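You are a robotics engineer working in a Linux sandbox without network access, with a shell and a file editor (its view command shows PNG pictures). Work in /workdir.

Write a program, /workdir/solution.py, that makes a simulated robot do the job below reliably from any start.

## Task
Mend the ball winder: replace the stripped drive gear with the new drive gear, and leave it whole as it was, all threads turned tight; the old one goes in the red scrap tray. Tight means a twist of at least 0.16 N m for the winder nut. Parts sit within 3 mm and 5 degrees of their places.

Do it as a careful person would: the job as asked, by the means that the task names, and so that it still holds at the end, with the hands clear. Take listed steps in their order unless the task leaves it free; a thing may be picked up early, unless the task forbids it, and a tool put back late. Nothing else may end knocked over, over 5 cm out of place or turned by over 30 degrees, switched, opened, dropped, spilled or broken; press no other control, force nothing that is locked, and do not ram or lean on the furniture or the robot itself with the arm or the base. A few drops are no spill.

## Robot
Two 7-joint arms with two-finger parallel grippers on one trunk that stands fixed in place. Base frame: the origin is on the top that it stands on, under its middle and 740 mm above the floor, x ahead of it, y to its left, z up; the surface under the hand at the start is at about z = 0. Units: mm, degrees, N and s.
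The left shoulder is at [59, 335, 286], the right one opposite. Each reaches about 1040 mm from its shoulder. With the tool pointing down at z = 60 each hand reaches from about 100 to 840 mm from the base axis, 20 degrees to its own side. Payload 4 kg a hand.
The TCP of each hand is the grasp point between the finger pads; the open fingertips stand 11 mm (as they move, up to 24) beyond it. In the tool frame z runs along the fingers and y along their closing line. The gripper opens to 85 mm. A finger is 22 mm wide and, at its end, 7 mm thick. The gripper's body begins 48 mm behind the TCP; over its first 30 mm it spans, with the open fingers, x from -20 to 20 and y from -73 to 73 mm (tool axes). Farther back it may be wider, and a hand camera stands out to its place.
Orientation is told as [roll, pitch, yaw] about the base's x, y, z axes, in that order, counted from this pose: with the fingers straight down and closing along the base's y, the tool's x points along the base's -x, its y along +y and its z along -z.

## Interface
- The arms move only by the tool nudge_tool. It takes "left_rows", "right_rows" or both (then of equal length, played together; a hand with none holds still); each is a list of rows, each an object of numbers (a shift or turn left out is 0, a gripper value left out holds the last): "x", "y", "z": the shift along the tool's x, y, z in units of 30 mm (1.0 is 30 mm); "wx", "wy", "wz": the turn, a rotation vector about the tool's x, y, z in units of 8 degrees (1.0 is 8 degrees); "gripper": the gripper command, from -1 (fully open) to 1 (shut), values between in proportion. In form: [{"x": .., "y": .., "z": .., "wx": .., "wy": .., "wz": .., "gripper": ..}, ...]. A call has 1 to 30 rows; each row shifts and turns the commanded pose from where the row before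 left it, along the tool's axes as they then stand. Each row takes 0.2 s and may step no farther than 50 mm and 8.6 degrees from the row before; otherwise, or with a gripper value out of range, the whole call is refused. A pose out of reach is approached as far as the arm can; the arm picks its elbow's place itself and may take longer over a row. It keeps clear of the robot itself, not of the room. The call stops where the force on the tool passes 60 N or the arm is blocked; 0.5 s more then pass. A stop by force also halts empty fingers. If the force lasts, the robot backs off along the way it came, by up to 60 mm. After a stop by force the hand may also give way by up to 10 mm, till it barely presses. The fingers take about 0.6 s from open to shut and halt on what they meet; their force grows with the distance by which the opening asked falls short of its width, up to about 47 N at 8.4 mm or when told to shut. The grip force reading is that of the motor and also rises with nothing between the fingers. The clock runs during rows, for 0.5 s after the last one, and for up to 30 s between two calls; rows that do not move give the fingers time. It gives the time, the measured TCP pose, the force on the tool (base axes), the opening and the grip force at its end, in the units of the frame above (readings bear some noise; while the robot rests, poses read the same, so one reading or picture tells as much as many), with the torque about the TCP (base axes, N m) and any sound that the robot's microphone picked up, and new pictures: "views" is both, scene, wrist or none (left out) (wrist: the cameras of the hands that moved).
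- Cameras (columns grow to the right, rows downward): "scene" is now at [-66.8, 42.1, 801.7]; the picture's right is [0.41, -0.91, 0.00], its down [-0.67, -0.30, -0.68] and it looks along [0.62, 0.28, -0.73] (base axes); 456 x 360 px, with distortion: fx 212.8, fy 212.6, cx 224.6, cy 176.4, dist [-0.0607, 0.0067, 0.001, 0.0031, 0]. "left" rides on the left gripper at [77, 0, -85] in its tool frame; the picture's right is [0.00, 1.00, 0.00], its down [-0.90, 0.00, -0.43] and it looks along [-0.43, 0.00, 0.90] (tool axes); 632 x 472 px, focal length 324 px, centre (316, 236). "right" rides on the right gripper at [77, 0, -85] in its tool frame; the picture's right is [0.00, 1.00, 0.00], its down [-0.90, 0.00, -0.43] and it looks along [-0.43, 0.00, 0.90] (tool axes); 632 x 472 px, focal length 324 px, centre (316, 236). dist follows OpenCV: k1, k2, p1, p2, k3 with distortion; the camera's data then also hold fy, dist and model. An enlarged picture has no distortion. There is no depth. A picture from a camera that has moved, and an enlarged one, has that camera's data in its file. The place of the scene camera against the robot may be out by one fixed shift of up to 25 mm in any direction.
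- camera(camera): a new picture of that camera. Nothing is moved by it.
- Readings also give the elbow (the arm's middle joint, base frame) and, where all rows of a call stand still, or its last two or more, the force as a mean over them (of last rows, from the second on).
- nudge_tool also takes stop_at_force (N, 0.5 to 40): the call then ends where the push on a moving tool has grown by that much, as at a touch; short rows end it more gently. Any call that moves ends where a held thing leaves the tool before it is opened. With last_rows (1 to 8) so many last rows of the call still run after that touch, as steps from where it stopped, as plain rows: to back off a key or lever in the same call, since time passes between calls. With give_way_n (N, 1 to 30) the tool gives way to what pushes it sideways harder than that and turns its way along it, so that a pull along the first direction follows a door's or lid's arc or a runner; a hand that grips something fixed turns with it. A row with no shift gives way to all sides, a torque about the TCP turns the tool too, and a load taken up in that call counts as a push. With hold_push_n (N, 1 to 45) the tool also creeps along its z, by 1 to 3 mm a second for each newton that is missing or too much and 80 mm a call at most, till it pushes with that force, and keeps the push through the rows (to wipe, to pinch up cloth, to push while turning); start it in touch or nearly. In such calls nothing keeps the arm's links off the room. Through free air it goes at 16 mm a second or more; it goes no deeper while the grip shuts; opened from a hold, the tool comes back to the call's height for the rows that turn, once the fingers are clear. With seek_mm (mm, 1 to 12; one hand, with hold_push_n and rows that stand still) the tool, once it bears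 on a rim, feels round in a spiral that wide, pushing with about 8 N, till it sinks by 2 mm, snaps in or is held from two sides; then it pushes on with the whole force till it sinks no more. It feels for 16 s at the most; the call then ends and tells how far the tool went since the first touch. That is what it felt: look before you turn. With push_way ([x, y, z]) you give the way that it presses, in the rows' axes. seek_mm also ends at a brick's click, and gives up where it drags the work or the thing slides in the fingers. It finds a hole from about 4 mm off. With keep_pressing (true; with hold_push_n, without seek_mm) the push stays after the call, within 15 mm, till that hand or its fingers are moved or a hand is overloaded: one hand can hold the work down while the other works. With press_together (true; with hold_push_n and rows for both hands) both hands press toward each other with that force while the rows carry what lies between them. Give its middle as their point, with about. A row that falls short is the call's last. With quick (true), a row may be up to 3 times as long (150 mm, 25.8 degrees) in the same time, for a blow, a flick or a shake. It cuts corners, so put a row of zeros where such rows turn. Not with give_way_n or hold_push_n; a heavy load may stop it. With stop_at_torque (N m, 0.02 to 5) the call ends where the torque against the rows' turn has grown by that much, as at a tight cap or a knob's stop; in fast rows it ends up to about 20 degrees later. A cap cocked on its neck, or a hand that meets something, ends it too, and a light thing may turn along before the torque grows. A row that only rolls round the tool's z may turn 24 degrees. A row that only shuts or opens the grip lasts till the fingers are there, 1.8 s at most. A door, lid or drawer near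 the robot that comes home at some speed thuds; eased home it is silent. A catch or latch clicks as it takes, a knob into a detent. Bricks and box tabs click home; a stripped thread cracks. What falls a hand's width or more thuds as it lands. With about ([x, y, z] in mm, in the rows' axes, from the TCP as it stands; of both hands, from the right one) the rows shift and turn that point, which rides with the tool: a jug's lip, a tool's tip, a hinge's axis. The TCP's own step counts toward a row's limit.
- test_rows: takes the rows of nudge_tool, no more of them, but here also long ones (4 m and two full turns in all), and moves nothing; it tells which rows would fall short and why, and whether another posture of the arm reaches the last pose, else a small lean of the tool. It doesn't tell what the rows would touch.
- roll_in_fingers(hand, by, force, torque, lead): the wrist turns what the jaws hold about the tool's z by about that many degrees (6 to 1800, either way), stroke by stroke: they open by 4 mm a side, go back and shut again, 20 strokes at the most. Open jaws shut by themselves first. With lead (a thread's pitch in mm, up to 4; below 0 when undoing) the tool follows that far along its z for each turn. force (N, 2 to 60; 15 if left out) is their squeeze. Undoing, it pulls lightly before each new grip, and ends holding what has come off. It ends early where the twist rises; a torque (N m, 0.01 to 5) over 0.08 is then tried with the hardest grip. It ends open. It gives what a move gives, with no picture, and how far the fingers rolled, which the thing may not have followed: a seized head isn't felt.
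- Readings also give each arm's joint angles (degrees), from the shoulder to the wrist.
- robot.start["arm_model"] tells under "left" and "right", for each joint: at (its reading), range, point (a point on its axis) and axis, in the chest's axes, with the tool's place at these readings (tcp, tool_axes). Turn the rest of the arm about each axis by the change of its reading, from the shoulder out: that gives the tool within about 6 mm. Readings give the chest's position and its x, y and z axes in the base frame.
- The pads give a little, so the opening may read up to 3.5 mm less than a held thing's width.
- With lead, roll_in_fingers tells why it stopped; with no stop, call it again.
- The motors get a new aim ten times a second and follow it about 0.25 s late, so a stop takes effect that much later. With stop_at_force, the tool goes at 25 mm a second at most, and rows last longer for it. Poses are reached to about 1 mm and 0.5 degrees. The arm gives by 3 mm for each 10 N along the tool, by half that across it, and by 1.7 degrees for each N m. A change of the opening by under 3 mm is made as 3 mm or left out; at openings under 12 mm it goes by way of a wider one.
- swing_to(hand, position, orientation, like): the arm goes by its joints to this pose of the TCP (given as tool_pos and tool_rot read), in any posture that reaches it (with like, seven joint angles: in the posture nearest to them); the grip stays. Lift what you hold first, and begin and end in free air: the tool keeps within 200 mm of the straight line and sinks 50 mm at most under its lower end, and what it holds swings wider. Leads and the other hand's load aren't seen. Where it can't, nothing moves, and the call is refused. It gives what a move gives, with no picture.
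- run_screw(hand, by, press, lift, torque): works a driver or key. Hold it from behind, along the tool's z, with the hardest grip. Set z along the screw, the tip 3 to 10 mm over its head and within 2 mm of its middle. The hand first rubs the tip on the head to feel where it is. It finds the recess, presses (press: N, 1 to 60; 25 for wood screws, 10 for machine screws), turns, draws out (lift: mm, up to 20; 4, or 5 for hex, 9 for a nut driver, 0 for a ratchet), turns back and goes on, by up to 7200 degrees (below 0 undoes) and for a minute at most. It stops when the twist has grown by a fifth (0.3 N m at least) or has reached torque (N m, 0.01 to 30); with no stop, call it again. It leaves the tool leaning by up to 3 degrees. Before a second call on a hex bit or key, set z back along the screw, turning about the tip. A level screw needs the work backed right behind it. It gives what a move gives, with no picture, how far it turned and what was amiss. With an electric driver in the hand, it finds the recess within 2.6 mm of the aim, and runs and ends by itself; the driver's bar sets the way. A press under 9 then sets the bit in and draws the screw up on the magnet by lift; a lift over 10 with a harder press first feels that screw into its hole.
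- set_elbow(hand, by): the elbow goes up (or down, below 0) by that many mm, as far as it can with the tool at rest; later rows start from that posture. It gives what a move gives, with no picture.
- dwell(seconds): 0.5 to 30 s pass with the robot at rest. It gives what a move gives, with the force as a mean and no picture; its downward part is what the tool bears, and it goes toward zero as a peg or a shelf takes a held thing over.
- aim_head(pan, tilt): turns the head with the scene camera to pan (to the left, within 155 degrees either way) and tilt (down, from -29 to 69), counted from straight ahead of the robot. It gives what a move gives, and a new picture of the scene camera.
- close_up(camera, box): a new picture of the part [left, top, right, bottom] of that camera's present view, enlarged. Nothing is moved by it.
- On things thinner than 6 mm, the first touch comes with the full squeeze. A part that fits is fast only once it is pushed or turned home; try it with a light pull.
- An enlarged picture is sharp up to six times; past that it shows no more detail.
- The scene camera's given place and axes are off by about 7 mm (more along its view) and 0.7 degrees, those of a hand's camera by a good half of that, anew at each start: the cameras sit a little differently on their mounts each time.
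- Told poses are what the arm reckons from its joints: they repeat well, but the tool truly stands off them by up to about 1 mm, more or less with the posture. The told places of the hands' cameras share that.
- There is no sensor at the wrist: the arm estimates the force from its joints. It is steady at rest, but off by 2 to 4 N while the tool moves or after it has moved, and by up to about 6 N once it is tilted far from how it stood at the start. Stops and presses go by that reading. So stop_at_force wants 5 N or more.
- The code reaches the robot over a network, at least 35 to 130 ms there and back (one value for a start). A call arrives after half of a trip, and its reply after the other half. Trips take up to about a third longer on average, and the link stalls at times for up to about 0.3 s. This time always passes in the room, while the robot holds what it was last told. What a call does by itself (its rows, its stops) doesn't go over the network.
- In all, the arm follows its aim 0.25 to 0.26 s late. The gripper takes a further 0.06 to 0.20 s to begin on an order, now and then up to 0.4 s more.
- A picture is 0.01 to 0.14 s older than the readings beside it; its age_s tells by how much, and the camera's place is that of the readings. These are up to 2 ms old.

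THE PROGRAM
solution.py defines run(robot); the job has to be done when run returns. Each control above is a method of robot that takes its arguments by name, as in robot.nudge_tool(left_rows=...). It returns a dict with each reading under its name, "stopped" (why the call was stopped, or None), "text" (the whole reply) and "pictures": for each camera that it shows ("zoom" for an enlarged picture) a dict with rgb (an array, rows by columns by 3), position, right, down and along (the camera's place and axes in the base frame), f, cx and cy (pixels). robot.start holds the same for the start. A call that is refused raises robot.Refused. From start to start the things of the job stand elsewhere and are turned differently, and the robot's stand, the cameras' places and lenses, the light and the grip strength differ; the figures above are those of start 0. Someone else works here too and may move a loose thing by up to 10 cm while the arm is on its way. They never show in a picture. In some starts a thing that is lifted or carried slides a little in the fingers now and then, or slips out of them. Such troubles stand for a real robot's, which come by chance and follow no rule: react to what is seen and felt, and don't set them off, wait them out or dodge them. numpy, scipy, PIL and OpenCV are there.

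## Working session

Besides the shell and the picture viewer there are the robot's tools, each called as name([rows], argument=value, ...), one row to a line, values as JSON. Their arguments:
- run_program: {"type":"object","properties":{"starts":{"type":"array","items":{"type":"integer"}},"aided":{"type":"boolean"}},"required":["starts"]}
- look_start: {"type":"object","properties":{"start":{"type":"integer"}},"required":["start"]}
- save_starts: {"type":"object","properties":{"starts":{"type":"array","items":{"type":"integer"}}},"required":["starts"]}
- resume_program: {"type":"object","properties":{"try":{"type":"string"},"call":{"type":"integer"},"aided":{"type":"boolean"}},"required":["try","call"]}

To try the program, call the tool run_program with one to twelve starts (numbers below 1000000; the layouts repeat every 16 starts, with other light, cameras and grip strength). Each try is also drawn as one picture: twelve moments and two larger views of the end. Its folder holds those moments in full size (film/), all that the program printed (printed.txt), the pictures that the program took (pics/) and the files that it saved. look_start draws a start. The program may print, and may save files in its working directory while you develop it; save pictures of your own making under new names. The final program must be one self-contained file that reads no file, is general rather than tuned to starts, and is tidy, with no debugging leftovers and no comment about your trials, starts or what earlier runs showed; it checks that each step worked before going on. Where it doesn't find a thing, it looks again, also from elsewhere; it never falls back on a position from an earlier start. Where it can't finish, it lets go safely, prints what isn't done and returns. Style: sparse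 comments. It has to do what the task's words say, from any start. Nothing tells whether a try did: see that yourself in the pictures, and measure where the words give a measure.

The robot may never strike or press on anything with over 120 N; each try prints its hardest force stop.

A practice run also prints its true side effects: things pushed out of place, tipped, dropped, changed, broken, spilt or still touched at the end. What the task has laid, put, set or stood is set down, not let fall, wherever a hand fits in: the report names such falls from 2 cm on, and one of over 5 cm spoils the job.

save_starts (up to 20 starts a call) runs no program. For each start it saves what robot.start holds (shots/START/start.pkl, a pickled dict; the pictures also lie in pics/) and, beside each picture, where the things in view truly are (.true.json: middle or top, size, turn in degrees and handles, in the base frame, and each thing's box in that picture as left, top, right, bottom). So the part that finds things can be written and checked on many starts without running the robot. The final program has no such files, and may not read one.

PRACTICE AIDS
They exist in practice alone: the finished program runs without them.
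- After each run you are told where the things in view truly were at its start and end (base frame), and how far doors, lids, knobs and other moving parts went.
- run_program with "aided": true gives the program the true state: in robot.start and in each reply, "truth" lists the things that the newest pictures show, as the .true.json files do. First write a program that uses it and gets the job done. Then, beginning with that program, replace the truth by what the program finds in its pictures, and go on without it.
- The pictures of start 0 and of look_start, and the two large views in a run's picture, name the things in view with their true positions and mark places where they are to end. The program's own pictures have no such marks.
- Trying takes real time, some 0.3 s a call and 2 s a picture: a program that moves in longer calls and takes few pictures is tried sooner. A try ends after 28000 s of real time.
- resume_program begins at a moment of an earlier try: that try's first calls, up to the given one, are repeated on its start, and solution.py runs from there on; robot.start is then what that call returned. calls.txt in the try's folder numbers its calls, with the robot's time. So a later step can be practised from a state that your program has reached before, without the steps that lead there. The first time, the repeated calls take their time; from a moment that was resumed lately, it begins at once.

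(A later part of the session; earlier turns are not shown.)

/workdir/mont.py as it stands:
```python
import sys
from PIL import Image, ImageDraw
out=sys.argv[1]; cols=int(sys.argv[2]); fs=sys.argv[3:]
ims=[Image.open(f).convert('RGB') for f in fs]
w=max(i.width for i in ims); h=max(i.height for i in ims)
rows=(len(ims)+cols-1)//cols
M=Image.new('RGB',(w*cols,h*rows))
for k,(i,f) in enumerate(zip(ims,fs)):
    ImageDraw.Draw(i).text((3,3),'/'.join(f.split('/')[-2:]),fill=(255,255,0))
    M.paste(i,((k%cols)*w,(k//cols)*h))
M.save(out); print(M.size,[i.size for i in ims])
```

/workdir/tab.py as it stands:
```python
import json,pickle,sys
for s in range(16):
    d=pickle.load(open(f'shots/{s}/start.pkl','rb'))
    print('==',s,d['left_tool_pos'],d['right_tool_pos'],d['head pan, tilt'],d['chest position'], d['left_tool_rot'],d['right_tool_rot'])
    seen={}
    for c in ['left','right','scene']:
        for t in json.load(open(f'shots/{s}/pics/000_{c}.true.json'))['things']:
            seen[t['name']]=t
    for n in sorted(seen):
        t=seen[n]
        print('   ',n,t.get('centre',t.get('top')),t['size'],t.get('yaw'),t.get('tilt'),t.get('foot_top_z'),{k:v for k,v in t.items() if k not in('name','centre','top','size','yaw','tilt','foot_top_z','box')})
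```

View /tmp/m.png

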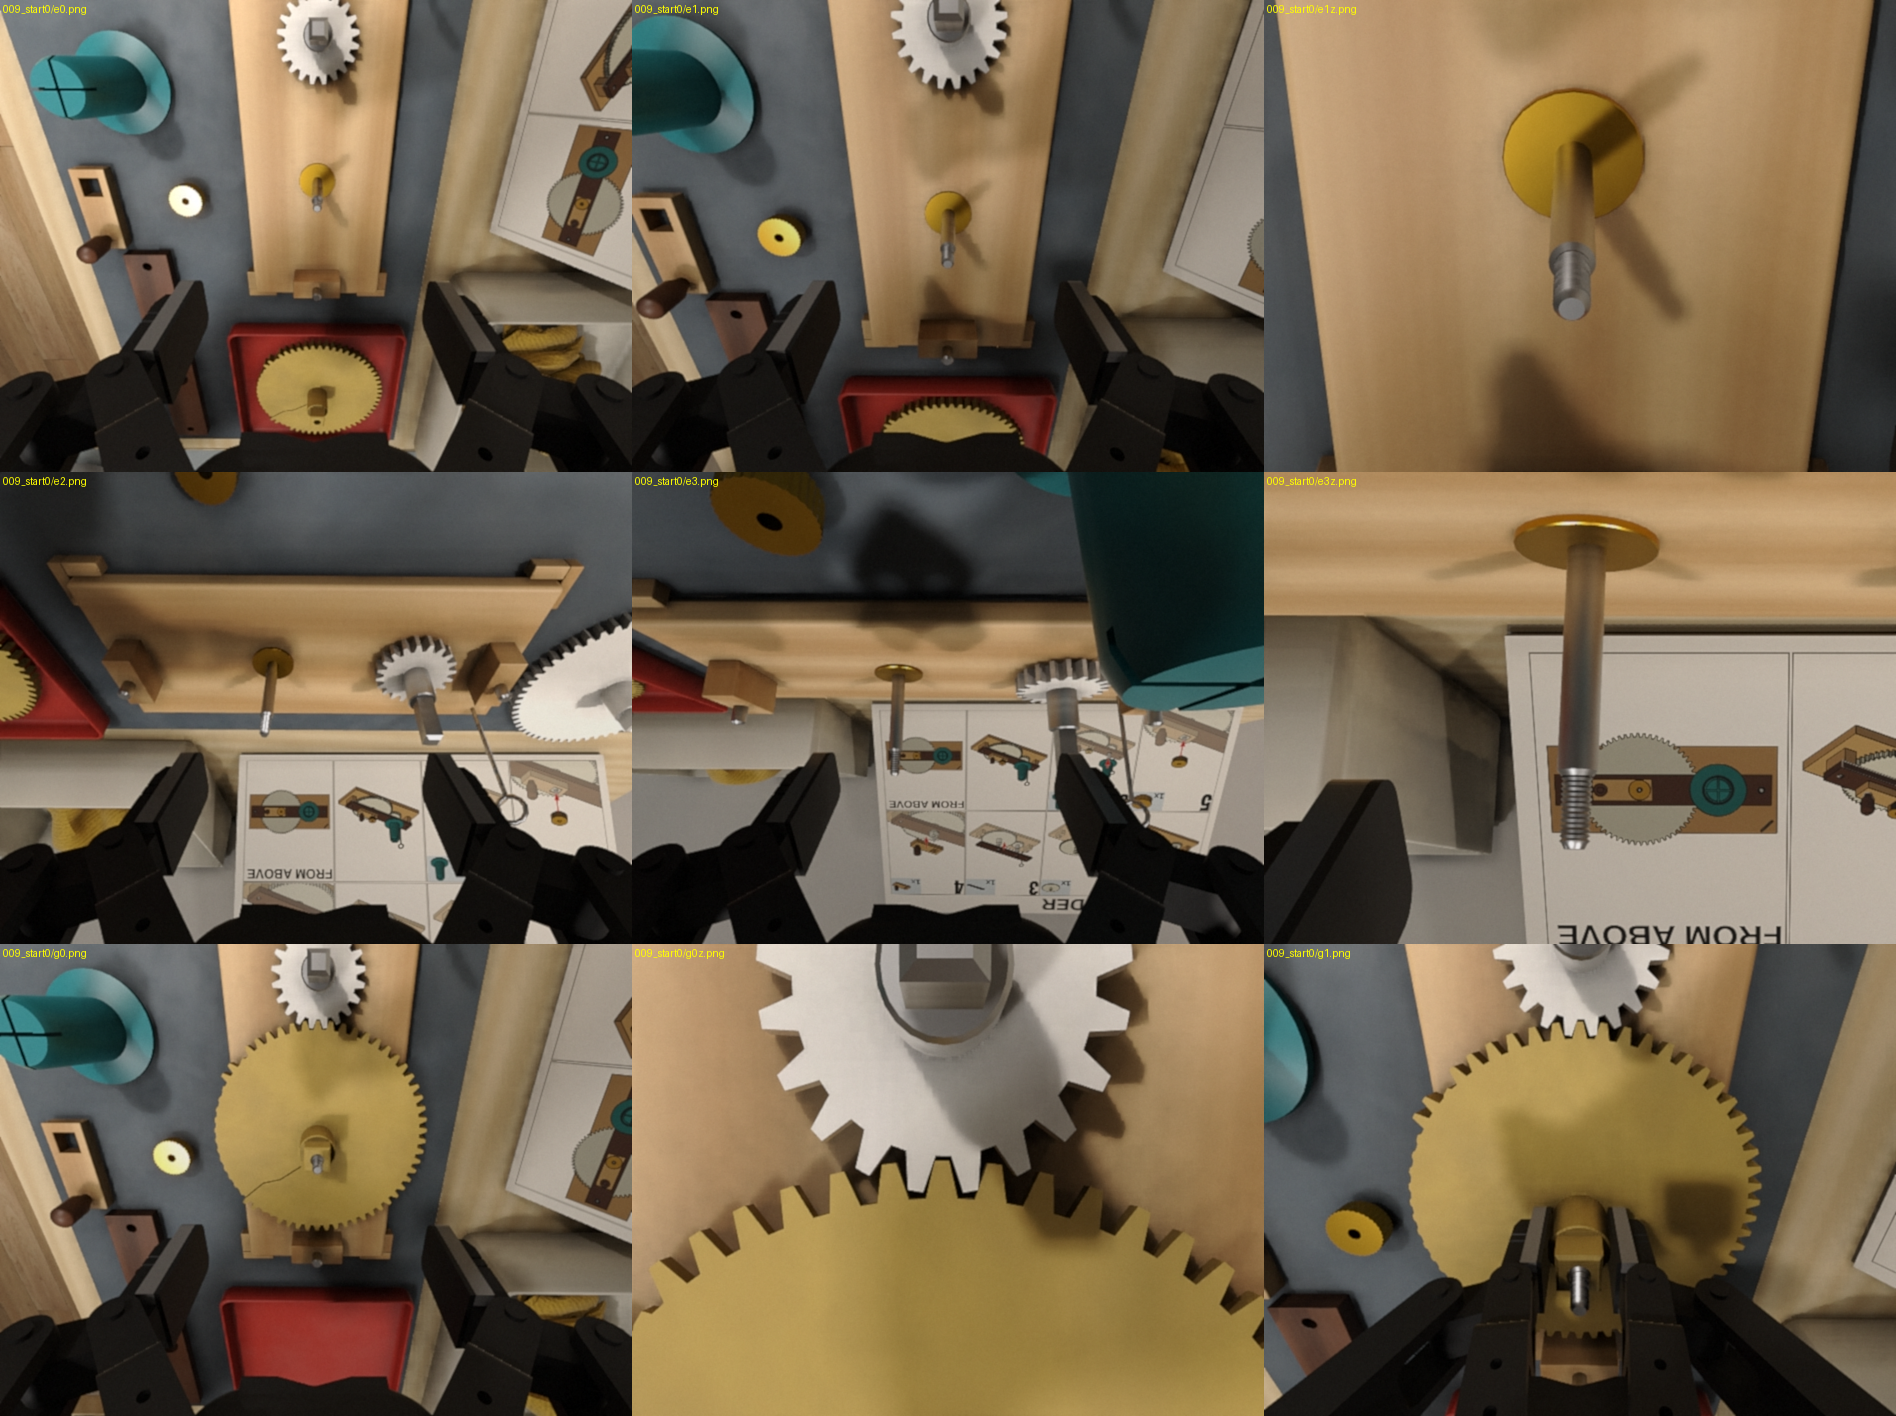

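View /tmp/m2.png

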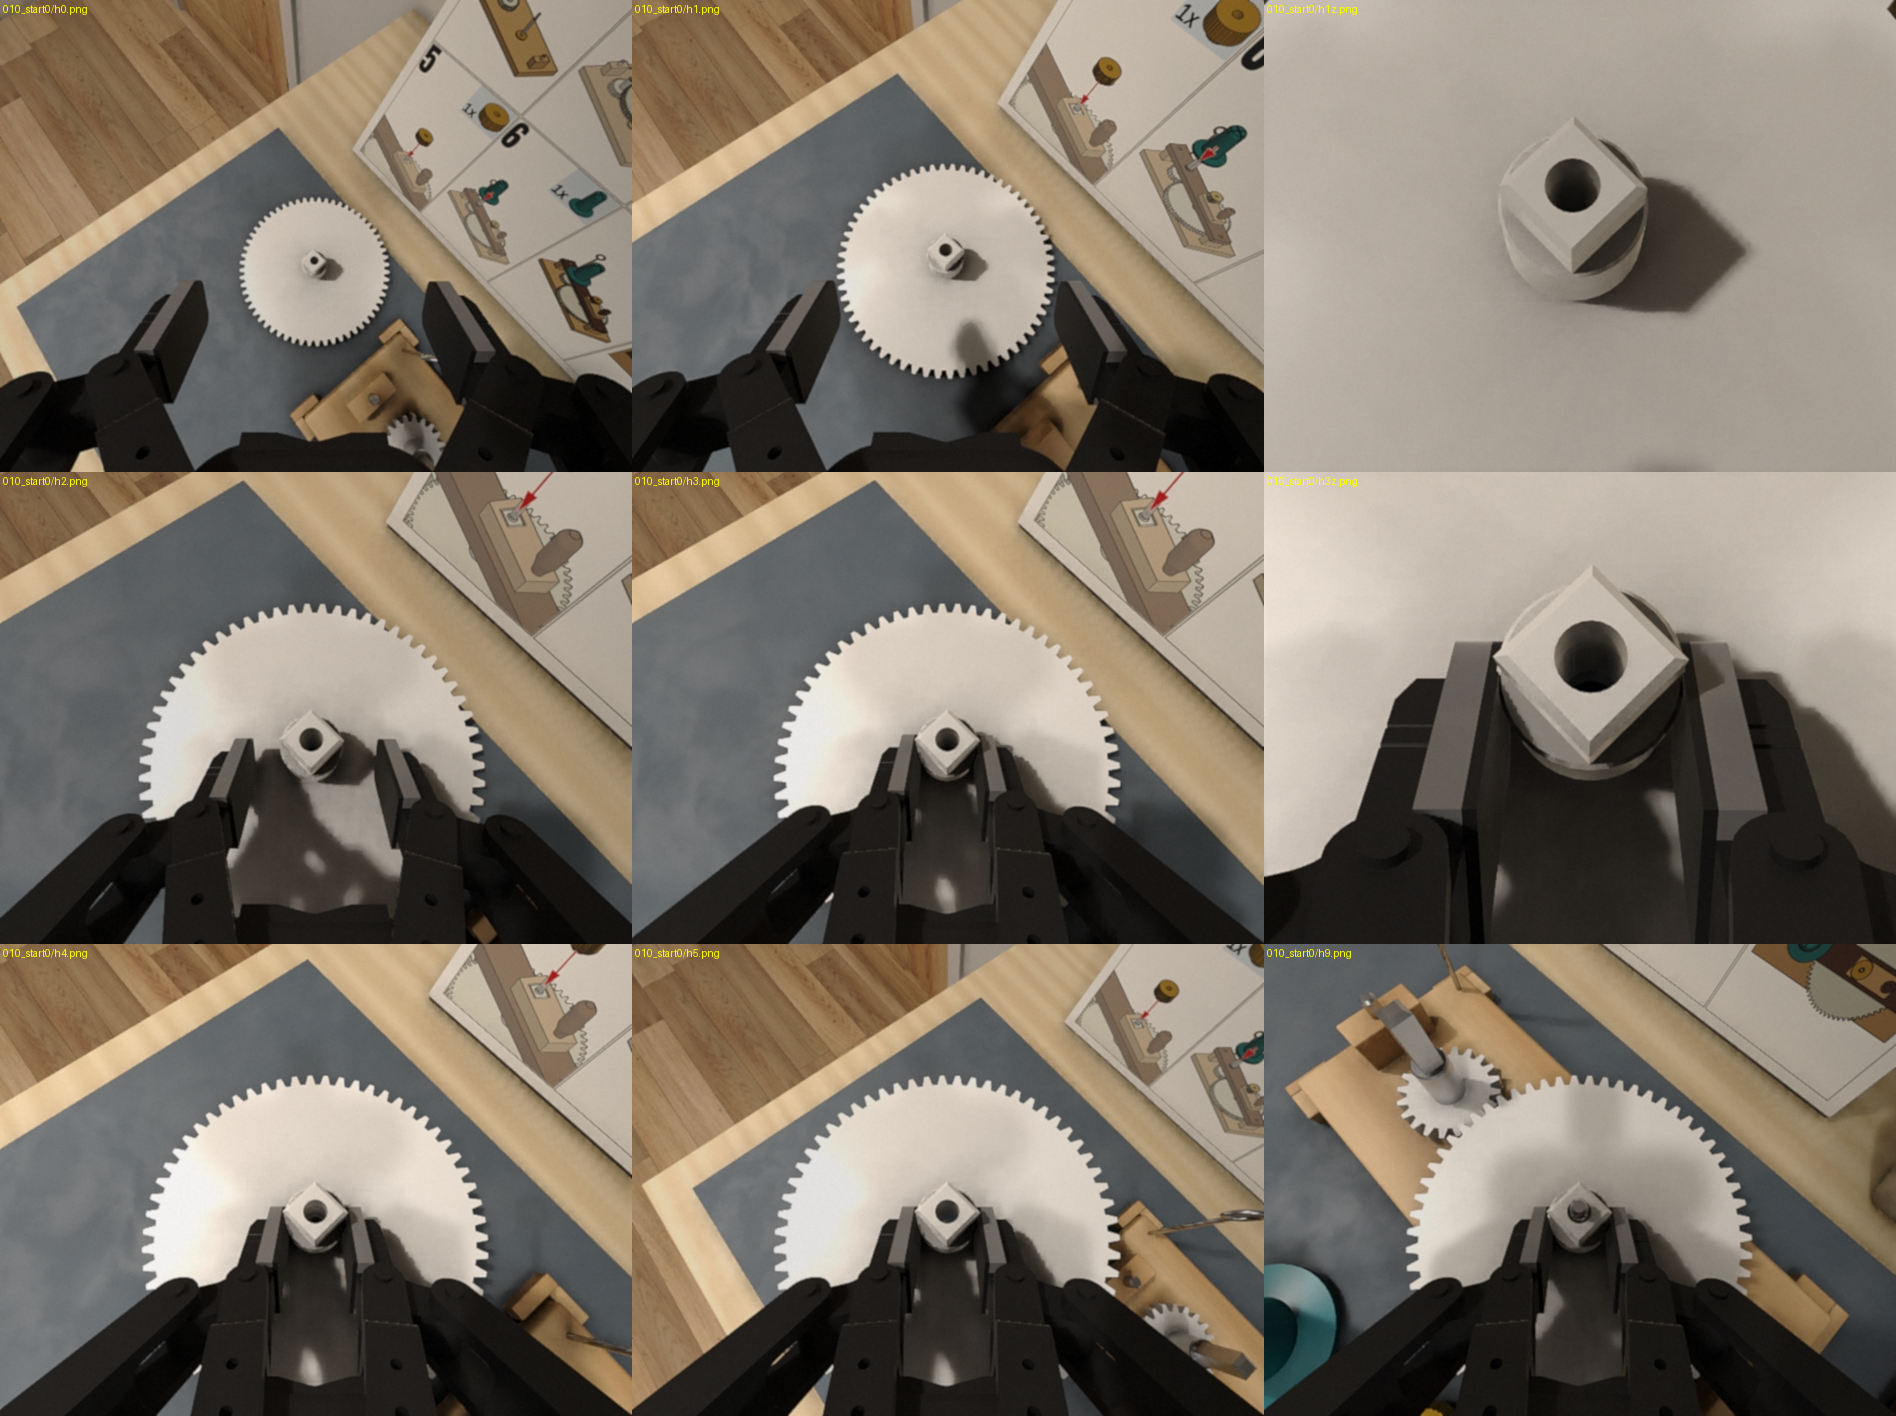

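View /tmp/m3.png

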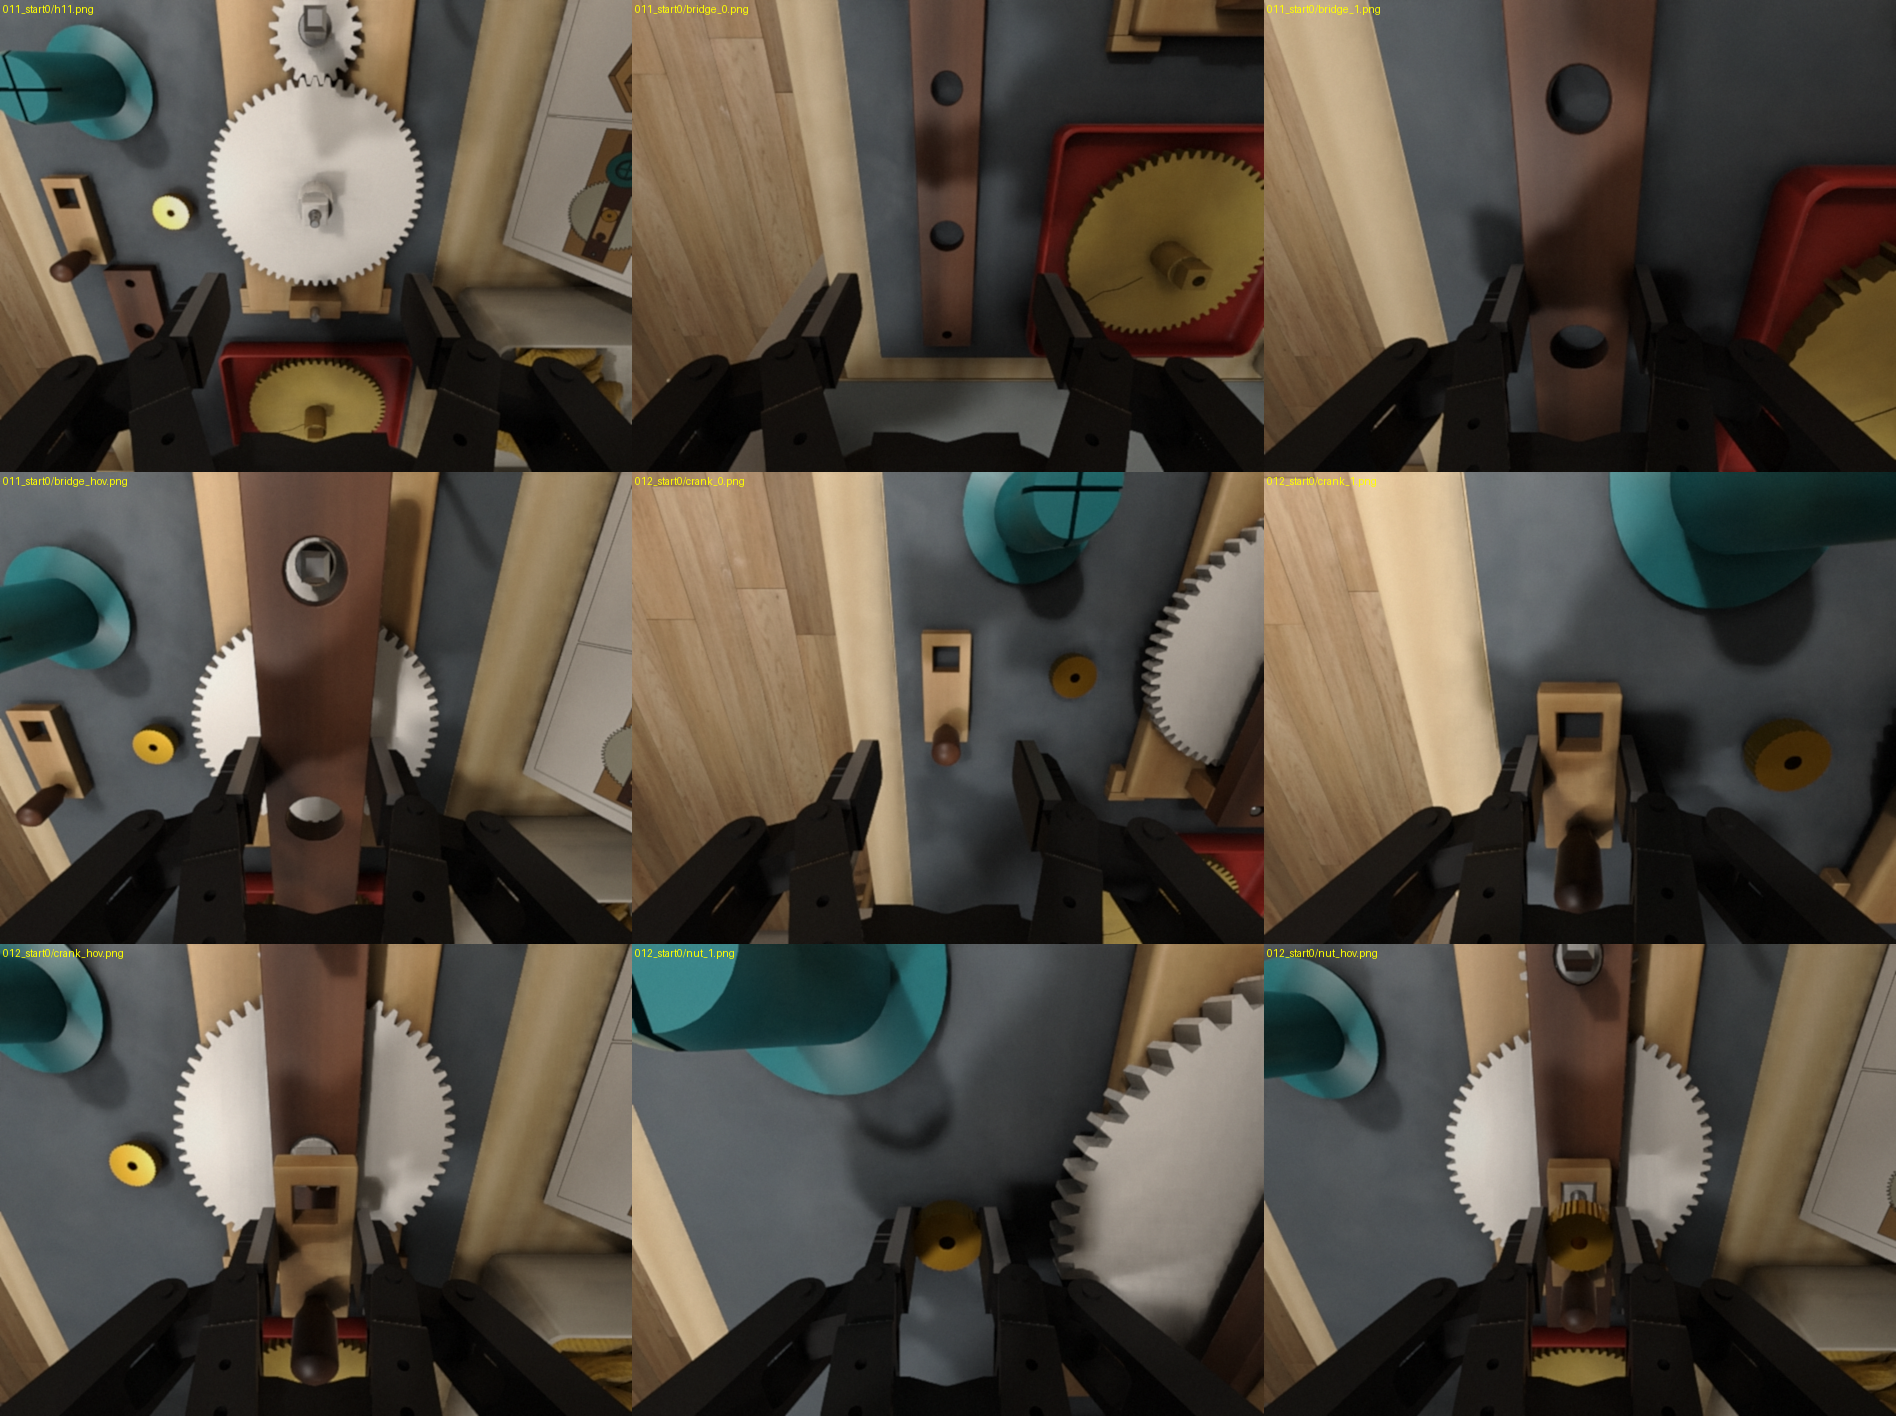

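```bash
cd /workdir; python3 mont.py /tmp/m.png 4 $(for i in $(seq 0 15); do echo shots/$i/pics/000_left.png; done); python3 -c "
from PIL import Image
im=Image.open('/tmp/m.png'); im.resize((im.width*3//4,im.height*3//4),Image.LANCZOS).save('/tmp/m.png')"; python3 tab.py | grep -E "==|new drive" ; python3 -c "
import pickle
d=pickle.load(open('shots/0/start.pkl','rb')); print(d.keys()); print(d['arm_model']['left']); print({k:(v if k!='rgb' else v.shape) for k,v in d['pictures']['left'].items()}); print({k:(v if k!='rgb' else v.shape) for k,v in d['pictures']['scene'].items()})"
```

```text
(2528, 1888) [(632, 472), (632, 472), (632, 472), (632, 472), (632, 472), (632, 472), (632, 472), (632, 472), (632, 472), (632, 472), (632, 472), (632, 472), (632, 472), (632, 472), (632, 472), (632, 472)]
== 0 [353.7, 472.0, 360.3] [364.1, -257.5, 244.1] [24.3, 47.0] [0.0, 0.1, 285.8] [0.0, 0.0, 0.0] [0.0, -0.1, 0.1]
    new drive gear [892.0, 602.0, 34.0] [150.0, 150.0, 46.0] 140.0 0 [11.0, 57.0] {}
== 1 [436.2, 580.0, 291.2] [363.4, -258.1, 244.3] [17.4, 46.9] [-0.0, 0.1, 285.7] [0.0, 0.0, 0.0] [0.0, 0.0, 0.1]
    new drive gear [844.0, 699.0, 34.0] [150.0, 150.0, 46.0] 71.0 0 [11.0, 57.0] {}
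== 2 [424.9, 463.7, 323.8] [363.8, -257.8, 244.2] [25.4, 46.9] [-0.1, -0.0, 285.7] [0.0, 0.0, 0.0] [-0.1, -0.1, 0.1]
    new drive gear [810.0, 699.0, 34.0] [150.0, 150.0, 46.0] -29.0 0 [11.0, 57.0] {}
== 3 [351.3, 519.4, 348.0] [364.5, -257.7, 244.0] [37.0, 38.0] [-0.0, -0.1, 285.9] [0.0, 0.0, 0.0] [-0.1, 0.0, 0.1]
    new drive gear [918.0, 651.0, 34.0] [150.0, 150.0, 46.0] 142.0 0 [11.0, 57.0] {}
== 4 [425.5, 482.7, 316.6] [364.2, -257.5, 244.4] [35.8, 54.0] [-0.1, 0.0, 285.8] [0.0, -0.1, 0.0] [0.0, -0.1, 0.1]
    new drive gear [836.0, 690.0, 34.0] [150.0, 150.0, 46.0] -121.0 0 [11.0, 57.0] {}
== 5 [404.5, 609.0, 289.6] [363.9, -257.5, 244.3] [16.8, 47.9] [-0.0, 0.1, 285.8] [0.0, 0.0, 0.0] [0.0, -0.1, 0.1]
    new drive gear [791.0, 693.0, 34.0] [150.0, 150.0, 46.0] -50.0 0 [11.0, 57.0] {}
== 6 [410.1, 528.5, 270.8] [364.1, -257.4, 244.2] [44.3, 55.5] [0.1, 0.1, 285.9] [0.0, 0.0, 0.1] [0.0, -0.1, 0.1]
    new drive gear [909.0, 629.0, 34.0] [150.0, 150.0, 46.0] 101.0 0 [11.0, 57.0] {}
== 7 [446.1, 640.4, 284.4] [364.2, -257.6, 244.2] [36.0, 46.7] [0.1, -0.0, 285.6] [0.0, 0.0, 0.0] [0.0, -0.1, 0.0]
    new drive gear [885.0, 598.0, 34.0] [150.0, 150.0, 46.0] -129.0 0 [11.0, 57.0] {}
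== 8 [430.5, 475.8, 329.9] [364.2, -256.8, 244.3] [31.8, 54.5] [-0.0, -0.0, 286.1] [0.0, -0.2, -0.1] [0.0, -0.1, 0.1]
    new drive gear [824.0, 706.0, 34.0] [150.0, 150.0, 46.0] -66.0 0 [11.0, 57.0] {}
== 9 [430.3, 456.3, 347.5] [364.3, -258.0, 244.5] [36.6, 52.7] [-0.0, 0.3, 285.8] [0.0, -0.1, 0.0] [0.0, -0.1, 0.0]
    new drive gear [911.0, 661.0, 34.0] [150.0, 150.0, 46.0] 80.0 0 [11.0, 57.0] {}
== 10 [433.4, 450.4, 262.7] [363.4, -256.8, 243.7] [37.4, 48.6] [-0.1, 0.1, 285.9] [0.0, -0.1, 0.0] [7.8, -27.7, -1.9]
    new drive gear [871.0, 645.0, 34.0] [150.0, 150.0, 46.0] -64.0 0 [11.0, 57.0] {}
== 11 [385.0, 464.0, 318.9] [364.0, -257.4, 244.1] [35.8, 53.6] [-0.1, 0.1, 285.8] [-0.1, 0.0, 0.0] [0.0, -0.1, 0.0]
    new drive gear [840.0, 711.0, 34.0] [150.0, 150.0, 46.0] 95.0 0 [11.0, 57.0] {}
== 12 [411.0, 629.5, 304.8] [363.8, -257.5, 244.2] [22.3, 46.9] [-0.2, -0.1, 286.0] [0.0, 0.0, -0.1] [0.0, 0.0, 0.0]
    new drive gear [909.0, 626.0, 34.0] [150.0, 150.0, 46.0] 72.0 0 [11.0, 57.0] {}
== 13 [429.8, 601.2, 319.2] [364.0, -257.7, 244.1] [23.8, 46.0] [-0.0, 0.0, 285.8] [0.0, 0.0, 0.0] [0.0, -0.1, 0.1]
    new drive gear [914.0, 628.0, 34.0] [150.0, 150.0, 46.0] 105.0 0 [11.0, 57.0] {}
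== 14 [389.9, 474.3, 334.7] [364.0, -257.4, 244.5] [24.7, 46.9] [-0.0, 0.1, 285.8] [0.0, 0.0, 0.0] [0.1, -0.1, 0.1]
    new drive gear [824.0, 698.0, 34.0] [150.0, 150.0, 46.0] 78.0 0 [11.0, 57.0] {}
== 15 [440.1, 540.5, 325.3] [363.9, -258.1, 244.3] [20.2, 48.3] [-0.1, -0.0, 285.9] [-0.1, 0.0, -0.1] [0.0, -0.1, 0.0]
    new drive gear [914.0, 639.0, 34.0] [150.0, 150.0, 46.0] -141.0 0 [11.0, 57.0] {}
dict_keys(['stopped', 'text', 'time', 'left_tool_pos', 'left_tool_rot', 'left_ft_force', 'left_ft_torque', 'left_grip_width', 'left_grip_force', 'left_joint angles', 'left_elbow', 'right_tool_pos', 'right_tool_rot', 'right_ft_force', 'right_ft_torque', 'right_grip_width', 'right_grip_force', 'right_joint angles', 'right_elbow', 'chest position', 'chest axes', 'head pan, tilt', 'pictures', 'arm_model'])
{'at': [-10.38, 1.49, 16.27, 95.26, -0.42, 83.29, -153.34], 'range': [[-175.0, 175.0], [-126.0, 126.0], [-175.0, 175.0], [2.0, 145.0], [-175.0, 175.0], [-117.0, 117.0], [-175.0, 175.0]], 'point': [[60.0, 330.0, -128.3], [59.0, 335.3, 0.0], [63.3, 342.5, 210.3], [71.5, 337.8, 420.6], [259.3, 425.1, 396.3], [353.4, 472.2, 383.9], [353.5, 472.1, 216.5]], 'axis': [[0.0, 0.0, -1.0], [-0.1802, 0.9836, 0.0], [0.0256, 0.0047, 0.9997], [-0.4484, 0.8938, 0.0073], [0.8873, 0.4461, -0.1165], [-0.4492, 0.8934, 0.0], [0.0002, 0.0002, -1.0]], 'slides': [False, False, False, False, False, False, False], 'tcp': [353.6, 472.1, 74.4], 'tool_axes': [[-1.0, -0.0006, -0.0002], [-0.0006, 1.0, 0.0002], [0.0002, 0.0002, -1.0]]}
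{'position': array([275.9, 472.6, 445.2]), 'right': array([5.e-04, 1.e+00, 3.e-04]), 'down': array([ 9.029e-01, -6.000e-04,  4.298e-01]), 'along': array([ 4.298e-01,  1.000e-04, -9.029e-01]), 'f': 324.5, 'cx': 316.0, 'cy': 236.0, 'age_s': 0.044, 'rgb': (472, 632, 3)}
{'position': array([-66.8,  42.1, 801.7]), 'right': array([ 0.4116, -0.9113,  0.    ]), 'down': array([-0.6666, -0.3011, -0.6819]), 'along': array([ 0.6214,  0.2807, -0.7315]), 'f': 212.8, 'cx': 224.6, 'cy': 176.4, 'fy': 212.6, 'dist': array([-0.0607,  0.0067,  0.001 ,  0.0031,  0.    ]), 'model': 'radial', 'age_s': 0.021, 'rgb': (360, 456, 3)}
```

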